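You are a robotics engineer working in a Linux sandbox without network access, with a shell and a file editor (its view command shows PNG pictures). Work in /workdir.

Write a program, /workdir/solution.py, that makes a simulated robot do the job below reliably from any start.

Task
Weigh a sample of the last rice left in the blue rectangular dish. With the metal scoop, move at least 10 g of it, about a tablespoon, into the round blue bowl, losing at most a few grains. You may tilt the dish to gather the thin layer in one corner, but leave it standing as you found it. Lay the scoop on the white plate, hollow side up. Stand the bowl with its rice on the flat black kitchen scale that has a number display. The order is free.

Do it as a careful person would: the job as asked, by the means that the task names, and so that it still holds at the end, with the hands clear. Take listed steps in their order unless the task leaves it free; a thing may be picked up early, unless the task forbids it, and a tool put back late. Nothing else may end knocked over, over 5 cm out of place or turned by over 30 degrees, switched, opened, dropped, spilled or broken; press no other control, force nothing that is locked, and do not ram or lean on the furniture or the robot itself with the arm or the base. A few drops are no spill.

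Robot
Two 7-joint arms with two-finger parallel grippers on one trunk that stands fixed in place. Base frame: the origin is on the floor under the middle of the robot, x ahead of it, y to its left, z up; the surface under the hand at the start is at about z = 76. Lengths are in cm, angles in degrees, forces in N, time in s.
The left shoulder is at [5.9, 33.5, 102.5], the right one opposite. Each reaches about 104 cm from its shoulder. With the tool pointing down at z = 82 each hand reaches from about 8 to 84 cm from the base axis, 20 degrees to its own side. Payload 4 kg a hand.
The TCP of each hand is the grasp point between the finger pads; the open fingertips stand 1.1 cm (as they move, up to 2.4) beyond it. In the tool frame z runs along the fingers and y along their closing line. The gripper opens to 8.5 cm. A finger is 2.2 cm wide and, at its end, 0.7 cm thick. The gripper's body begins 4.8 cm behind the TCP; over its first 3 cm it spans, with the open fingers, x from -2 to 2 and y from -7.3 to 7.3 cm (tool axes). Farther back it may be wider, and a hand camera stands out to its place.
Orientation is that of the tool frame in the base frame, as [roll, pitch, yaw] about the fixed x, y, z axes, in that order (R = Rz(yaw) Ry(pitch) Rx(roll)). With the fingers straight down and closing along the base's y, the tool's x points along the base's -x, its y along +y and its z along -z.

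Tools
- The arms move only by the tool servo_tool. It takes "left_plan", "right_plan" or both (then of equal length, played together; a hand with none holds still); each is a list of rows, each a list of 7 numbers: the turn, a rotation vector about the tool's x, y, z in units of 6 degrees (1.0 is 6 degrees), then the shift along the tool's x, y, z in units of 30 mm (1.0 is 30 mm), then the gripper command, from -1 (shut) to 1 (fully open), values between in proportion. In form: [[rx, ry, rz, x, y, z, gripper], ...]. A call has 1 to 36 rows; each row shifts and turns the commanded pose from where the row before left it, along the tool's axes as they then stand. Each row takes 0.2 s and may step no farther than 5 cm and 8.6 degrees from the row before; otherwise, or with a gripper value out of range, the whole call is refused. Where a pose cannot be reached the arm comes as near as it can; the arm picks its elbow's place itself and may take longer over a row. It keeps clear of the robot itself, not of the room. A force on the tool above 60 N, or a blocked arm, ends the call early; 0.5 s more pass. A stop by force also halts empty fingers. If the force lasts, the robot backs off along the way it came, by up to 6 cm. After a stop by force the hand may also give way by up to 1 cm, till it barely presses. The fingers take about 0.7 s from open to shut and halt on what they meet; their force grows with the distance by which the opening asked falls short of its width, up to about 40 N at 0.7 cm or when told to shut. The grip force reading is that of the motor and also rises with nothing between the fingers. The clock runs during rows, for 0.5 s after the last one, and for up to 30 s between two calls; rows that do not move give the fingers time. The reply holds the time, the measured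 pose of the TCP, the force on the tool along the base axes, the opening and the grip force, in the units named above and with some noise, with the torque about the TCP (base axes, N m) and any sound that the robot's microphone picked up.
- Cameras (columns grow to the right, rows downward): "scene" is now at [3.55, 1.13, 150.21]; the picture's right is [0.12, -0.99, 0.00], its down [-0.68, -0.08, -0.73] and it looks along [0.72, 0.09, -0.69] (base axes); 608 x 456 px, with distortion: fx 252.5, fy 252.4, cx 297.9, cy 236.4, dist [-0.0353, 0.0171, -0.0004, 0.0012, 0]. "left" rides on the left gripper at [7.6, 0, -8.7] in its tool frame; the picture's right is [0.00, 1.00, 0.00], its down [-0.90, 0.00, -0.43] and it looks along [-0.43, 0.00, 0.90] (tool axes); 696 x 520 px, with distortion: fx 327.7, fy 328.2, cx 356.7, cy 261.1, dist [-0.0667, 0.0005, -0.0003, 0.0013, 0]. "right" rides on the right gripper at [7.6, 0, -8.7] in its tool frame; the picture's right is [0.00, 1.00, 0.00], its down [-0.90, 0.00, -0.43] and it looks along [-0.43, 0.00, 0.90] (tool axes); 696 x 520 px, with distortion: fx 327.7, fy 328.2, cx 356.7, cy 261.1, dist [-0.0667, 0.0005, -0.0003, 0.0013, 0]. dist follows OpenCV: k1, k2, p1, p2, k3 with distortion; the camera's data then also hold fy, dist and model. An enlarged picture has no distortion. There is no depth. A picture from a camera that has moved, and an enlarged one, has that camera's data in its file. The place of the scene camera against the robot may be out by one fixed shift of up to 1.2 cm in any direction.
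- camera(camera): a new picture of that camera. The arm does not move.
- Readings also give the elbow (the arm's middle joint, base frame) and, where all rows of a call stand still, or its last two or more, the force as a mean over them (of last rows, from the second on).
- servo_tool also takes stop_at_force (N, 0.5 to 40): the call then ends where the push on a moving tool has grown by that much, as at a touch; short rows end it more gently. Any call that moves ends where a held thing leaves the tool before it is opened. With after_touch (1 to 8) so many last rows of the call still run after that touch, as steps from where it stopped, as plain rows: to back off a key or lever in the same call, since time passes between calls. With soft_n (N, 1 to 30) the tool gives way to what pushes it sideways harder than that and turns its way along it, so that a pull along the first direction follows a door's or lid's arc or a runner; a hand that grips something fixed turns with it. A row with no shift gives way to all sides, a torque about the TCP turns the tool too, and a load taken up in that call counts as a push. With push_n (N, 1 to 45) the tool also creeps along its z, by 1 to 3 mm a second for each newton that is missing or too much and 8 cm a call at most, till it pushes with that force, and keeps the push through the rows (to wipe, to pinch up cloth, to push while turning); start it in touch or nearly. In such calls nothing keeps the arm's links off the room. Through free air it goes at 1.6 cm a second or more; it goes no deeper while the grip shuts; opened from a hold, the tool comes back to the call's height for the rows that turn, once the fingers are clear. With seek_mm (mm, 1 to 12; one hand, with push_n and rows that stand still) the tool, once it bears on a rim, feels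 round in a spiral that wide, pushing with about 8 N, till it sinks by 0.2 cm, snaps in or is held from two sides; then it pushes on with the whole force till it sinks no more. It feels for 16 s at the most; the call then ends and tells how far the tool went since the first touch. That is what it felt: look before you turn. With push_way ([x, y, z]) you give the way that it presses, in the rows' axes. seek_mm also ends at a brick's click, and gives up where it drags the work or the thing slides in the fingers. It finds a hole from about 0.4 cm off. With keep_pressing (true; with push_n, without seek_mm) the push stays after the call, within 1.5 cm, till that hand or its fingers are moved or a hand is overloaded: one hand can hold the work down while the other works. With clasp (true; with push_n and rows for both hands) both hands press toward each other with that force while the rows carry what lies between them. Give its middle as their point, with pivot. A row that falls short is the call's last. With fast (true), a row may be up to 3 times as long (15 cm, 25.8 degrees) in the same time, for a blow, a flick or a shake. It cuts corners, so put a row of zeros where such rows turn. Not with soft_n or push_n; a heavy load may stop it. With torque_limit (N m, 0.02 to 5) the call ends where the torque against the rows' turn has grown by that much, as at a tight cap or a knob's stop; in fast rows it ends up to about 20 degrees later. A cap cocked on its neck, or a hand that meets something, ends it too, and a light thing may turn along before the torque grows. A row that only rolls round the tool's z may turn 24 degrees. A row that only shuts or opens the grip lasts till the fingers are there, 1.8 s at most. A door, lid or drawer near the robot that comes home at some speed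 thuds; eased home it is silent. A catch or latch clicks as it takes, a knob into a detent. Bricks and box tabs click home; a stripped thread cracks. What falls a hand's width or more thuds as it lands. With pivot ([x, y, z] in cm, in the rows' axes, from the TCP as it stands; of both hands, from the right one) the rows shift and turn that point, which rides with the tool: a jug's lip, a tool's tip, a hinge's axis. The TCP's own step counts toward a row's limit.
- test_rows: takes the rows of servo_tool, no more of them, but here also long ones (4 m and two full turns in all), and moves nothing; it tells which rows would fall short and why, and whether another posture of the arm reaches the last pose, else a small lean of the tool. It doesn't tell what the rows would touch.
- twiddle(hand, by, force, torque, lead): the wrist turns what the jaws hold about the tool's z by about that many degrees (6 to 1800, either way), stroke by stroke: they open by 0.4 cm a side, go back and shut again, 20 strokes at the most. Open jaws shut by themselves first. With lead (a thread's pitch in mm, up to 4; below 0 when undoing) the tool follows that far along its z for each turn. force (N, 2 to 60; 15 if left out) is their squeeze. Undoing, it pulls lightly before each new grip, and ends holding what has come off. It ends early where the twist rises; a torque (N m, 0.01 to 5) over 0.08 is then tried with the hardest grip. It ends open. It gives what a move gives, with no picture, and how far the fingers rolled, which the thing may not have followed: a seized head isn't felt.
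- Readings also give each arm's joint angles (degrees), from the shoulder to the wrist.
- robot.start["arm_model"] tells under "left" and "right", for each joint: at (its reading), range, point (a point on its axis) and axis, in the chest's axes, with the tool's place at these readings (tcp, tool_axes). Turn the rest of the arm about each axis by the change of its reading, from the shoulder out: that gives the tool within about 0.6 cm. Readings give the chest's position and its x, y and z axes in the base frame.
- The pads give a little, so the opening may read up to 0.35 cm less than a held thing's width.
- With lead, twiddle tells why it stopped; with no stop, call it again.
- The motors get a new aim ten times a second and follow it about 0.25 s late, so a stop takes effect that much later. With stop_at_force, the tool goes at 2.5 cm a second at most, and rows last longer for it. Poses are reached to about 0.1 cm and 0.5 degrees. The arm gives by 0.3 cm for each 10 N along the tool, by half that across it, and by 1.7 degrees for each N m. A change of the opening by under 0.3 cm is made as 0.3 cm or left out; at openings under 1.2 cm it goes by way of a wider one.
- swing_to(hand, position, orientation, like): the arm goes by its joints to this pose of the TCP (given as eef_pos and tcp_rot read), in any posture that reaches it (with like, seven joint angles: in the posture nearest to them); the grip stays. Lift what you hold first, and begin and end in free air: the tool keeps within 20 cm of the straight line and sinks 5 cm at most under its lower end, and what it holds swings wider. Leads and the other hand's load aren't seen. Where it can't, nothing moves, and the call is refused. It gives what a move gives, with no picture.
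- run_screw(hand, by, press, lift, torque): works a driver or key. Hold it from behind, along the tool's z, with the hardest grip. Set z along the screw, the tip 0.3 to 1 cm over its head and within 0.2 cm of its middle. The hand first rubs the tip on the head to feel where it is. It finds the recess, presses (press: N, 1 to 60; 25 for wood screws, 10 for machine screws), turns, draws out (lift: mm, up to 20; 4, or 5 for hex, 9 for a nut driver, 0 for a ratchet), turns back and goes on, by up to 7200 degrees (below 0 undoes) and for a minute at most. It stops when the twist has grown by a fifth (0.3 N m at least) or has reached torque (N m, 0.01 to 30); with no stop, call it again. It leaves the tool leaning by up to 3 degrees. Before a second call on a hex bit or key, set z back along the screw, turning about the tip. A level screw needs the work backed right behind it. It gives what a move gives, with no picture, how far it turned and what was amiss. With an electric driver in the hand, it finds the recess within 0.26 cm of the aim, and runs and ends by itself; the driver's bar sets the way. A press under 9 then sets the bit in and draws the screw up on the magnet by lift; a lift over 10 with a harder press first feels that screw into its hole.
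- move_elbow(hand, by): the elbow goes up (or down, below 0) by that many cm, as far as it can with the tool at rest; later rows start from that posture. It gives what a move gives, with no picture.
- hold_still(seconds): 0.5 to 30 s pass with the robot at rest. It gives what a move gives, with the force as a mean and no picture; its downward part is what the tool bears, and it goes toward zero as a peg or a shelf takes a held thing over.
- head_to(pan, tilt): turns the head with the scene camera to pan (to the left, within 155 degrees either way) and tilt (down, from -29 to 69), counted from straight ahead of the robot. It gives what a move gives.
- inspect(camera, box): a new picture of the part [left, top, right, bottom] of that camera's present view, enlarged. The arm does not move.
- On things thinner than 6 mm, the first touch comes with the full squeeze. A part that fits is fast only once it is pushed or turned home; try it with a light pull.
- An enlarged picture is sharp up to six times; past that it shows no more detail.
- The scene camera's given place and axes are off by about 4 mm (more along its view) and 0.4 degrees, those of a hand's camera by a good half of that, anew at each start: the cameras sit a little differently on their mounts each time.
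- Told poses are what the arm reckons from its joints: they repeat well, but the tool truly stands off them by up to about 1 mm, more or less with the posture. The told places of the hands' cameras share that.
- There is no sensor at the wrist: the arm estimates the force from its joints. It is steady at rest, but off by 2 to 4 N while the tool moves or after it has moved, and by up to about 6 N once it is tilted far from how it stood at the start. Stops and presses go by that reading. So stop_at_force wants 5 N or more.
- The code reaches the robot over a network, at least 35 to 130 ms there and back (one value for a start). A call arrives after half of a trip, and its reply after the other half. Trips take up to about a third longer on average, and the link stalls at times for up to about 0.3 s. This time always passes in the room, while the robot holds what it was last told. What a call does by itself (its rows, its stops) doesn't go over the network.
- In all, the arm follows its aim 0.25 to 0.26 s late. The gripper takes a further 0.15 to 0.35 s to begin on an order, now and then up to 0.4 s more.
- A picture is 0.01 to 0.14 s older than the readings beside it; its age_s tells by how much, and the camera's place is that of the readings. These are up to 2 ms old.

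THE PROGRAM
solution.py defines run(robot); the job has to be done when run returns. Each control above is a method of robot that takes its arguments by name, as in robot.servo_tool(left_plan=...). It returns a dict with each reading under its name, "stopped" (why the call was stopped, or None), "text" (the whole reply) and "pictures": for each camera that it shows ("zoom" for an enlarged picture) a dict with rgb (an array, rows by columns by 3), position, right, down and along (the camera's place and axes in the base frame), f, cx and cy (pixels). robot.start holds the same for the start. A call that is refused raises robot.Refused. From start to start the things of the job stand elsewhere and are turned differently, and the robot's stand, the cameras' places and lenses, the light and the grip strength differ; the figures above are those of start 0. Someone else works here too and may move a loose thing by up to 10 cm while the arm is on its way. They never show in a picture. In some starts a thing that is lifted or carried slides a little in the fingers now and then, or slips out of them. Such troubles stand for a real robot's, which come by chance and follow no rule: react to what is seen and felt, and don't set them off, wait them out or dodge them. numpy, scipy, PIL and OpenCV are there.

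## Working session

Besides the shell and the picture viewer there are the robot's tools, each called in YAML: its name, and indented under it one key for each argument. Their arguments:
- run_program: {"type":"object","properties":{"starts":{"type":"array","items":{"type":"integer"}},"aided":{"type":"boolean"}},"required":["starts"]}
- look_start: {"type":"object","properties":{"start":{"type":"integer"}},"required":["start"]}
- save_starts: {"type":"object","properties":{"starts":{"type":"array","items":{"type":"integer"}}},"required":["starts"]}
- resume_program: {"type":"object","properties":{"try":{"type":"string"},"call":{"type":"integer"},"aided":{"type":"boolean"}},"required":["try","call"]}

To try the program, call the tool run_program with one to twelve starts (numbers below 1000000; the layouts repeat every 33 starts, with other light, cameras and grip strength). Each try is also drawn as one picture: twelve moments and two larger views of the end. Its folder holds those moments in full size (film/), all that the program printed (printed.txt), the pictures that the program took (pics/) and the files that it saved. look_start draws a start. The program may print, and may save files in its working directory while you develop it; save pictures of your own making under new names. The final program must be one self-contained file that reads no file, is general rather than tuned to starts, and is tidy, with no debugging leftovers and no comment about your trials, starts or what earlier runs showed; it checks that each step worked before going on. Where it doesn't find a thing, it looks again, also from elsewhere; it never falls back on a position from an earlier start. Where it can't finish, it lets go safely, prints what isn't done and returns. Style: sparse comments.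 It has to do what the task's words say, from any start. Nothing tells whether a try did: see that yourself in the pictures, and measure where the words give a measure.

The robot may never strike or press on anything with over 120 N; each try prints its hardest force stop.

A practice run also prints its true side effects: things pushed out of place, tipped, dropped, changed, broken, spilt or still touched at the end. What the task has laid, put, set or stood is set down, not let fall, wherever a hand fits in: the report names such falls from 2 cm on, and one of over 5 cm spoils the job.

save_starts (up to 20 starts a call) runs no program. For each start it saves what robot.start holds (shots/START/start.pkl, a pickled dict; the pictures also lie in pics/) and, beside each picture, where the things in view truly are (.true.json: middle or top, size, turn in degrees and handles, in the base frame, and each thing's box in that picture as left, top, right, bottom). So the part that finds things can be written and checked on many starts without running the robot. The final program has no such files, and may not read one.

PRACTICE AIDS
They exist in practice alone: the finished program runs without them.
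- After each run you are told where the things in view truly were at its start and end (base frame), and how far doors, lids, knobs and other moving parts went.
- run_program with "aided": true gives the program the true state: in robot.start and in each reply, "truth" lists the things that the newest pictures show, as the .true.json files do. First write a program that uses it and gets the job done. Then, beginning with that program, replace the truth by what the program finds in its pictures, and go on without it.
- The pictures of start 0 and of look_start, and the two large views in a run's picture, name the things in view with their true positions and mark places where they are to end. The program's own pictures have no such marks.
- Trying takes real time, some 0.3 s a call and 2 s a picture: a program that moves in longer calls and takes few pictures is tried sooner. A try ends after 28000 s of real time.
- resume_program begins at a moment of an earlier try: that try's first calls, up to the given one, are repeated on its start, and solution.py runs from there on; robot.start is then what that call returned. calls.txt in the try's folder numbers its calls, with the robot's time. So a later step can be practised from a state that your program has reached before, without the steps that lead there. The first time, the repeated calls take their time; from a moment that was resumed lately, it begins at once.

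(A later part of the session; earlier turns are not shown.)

```bash
cd /workdir && cat slips.py; cat ends.py | head -50; grep -n "open(\|imwrite\|truth\|pickle\|np.load" solution.py
```

```text
import sys,glob,pickle,re,numpy as np
from scipy.spatial.transform import Rotation as R
np.set_printoptions(precision=2,suppress=True,linewidth=200)
def tr(r):
    t=r.get('truth')
    if not t: return {}
    return {x['name']:x for x in (t['things'] if isinstance(t,dict) else t)}
for run in sys.argv[1:]:
  for d in sorted(glob.glob('/workdir/runs/%s*'%run.replace(':','_start')),key=lambda d:int(d.split('start')[-1])):
    print(d.split('/')[-1]); last=None; prev=None
    for f in sorted(glob.glob(d+'/[cs][0-9][0-9][0-9].pkl'),key=lambda f:f[-7:]):
        r=pickle.load(open(f,'rb'))
        if 'left_opening' in r: last=r
        t=tr(r).get('flour scoop')
        if last is None or not t or not (0.9<last['left_opening']<2.8): prev=None; continue
        M=R.from_euler('xyz',last['left_tcp_rot'],degrees=True).as_matrix(); p=np.array(last['left_eef_pos'])
        c=(np.array(t['centre'])-p)@M; h=(np.array(t['handles'][0])-p)@M
        a=(c-h)/np.linalg.norm(c-h)
        ang=np.degrees(np.arctan2(a[0],a[2]))
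        cur=np.r_[h,ang,last['left_opening']]
        if prev is None or np.abs(cur-prev)[[0,2]].max()>0.15 or abs(cur[3]-prev[3])>1.5 or abs(cur[4]-prev[4])>0.03:
            print('  ',f[-8:-4],'t=%.0f'%last['clock'],'h',h,'ang %.0f'%ang,'op',last['left_opening'],last['left_gripper_force'],'z %.0f'%p[2]); prev=cur
import sys,glob,cv2,numpy as np
# usage: ends.py RUN [starts] : the two large end views of each try
fs=sorted(glob.glob('/workdir/runs/%s_*/film.png'%sys.argv[1]))
if len(sys.argv)>2: fs=[f for f in fs if f.split('start')[-1].split('/')[0] in sys.argv[2:]]
ims=[]
for f in fs:
    im=cv2.imread(f)[600:]; im=np.hstack([im[40:300,53:587],im[0:260,760:1126]]).copy()
    cv2.putText(im,f.split('/')[-2],(5,22),0,0.7,(0,0,255),2); ims.append(im)
if len(ims)%2: ims.append(ims[0]*0)
cv2.imwrite('/workdir/v/a.png',np.vstack([np.hstack(ims[i:i+2]) for i in range(0,len(ims),2)]))
```

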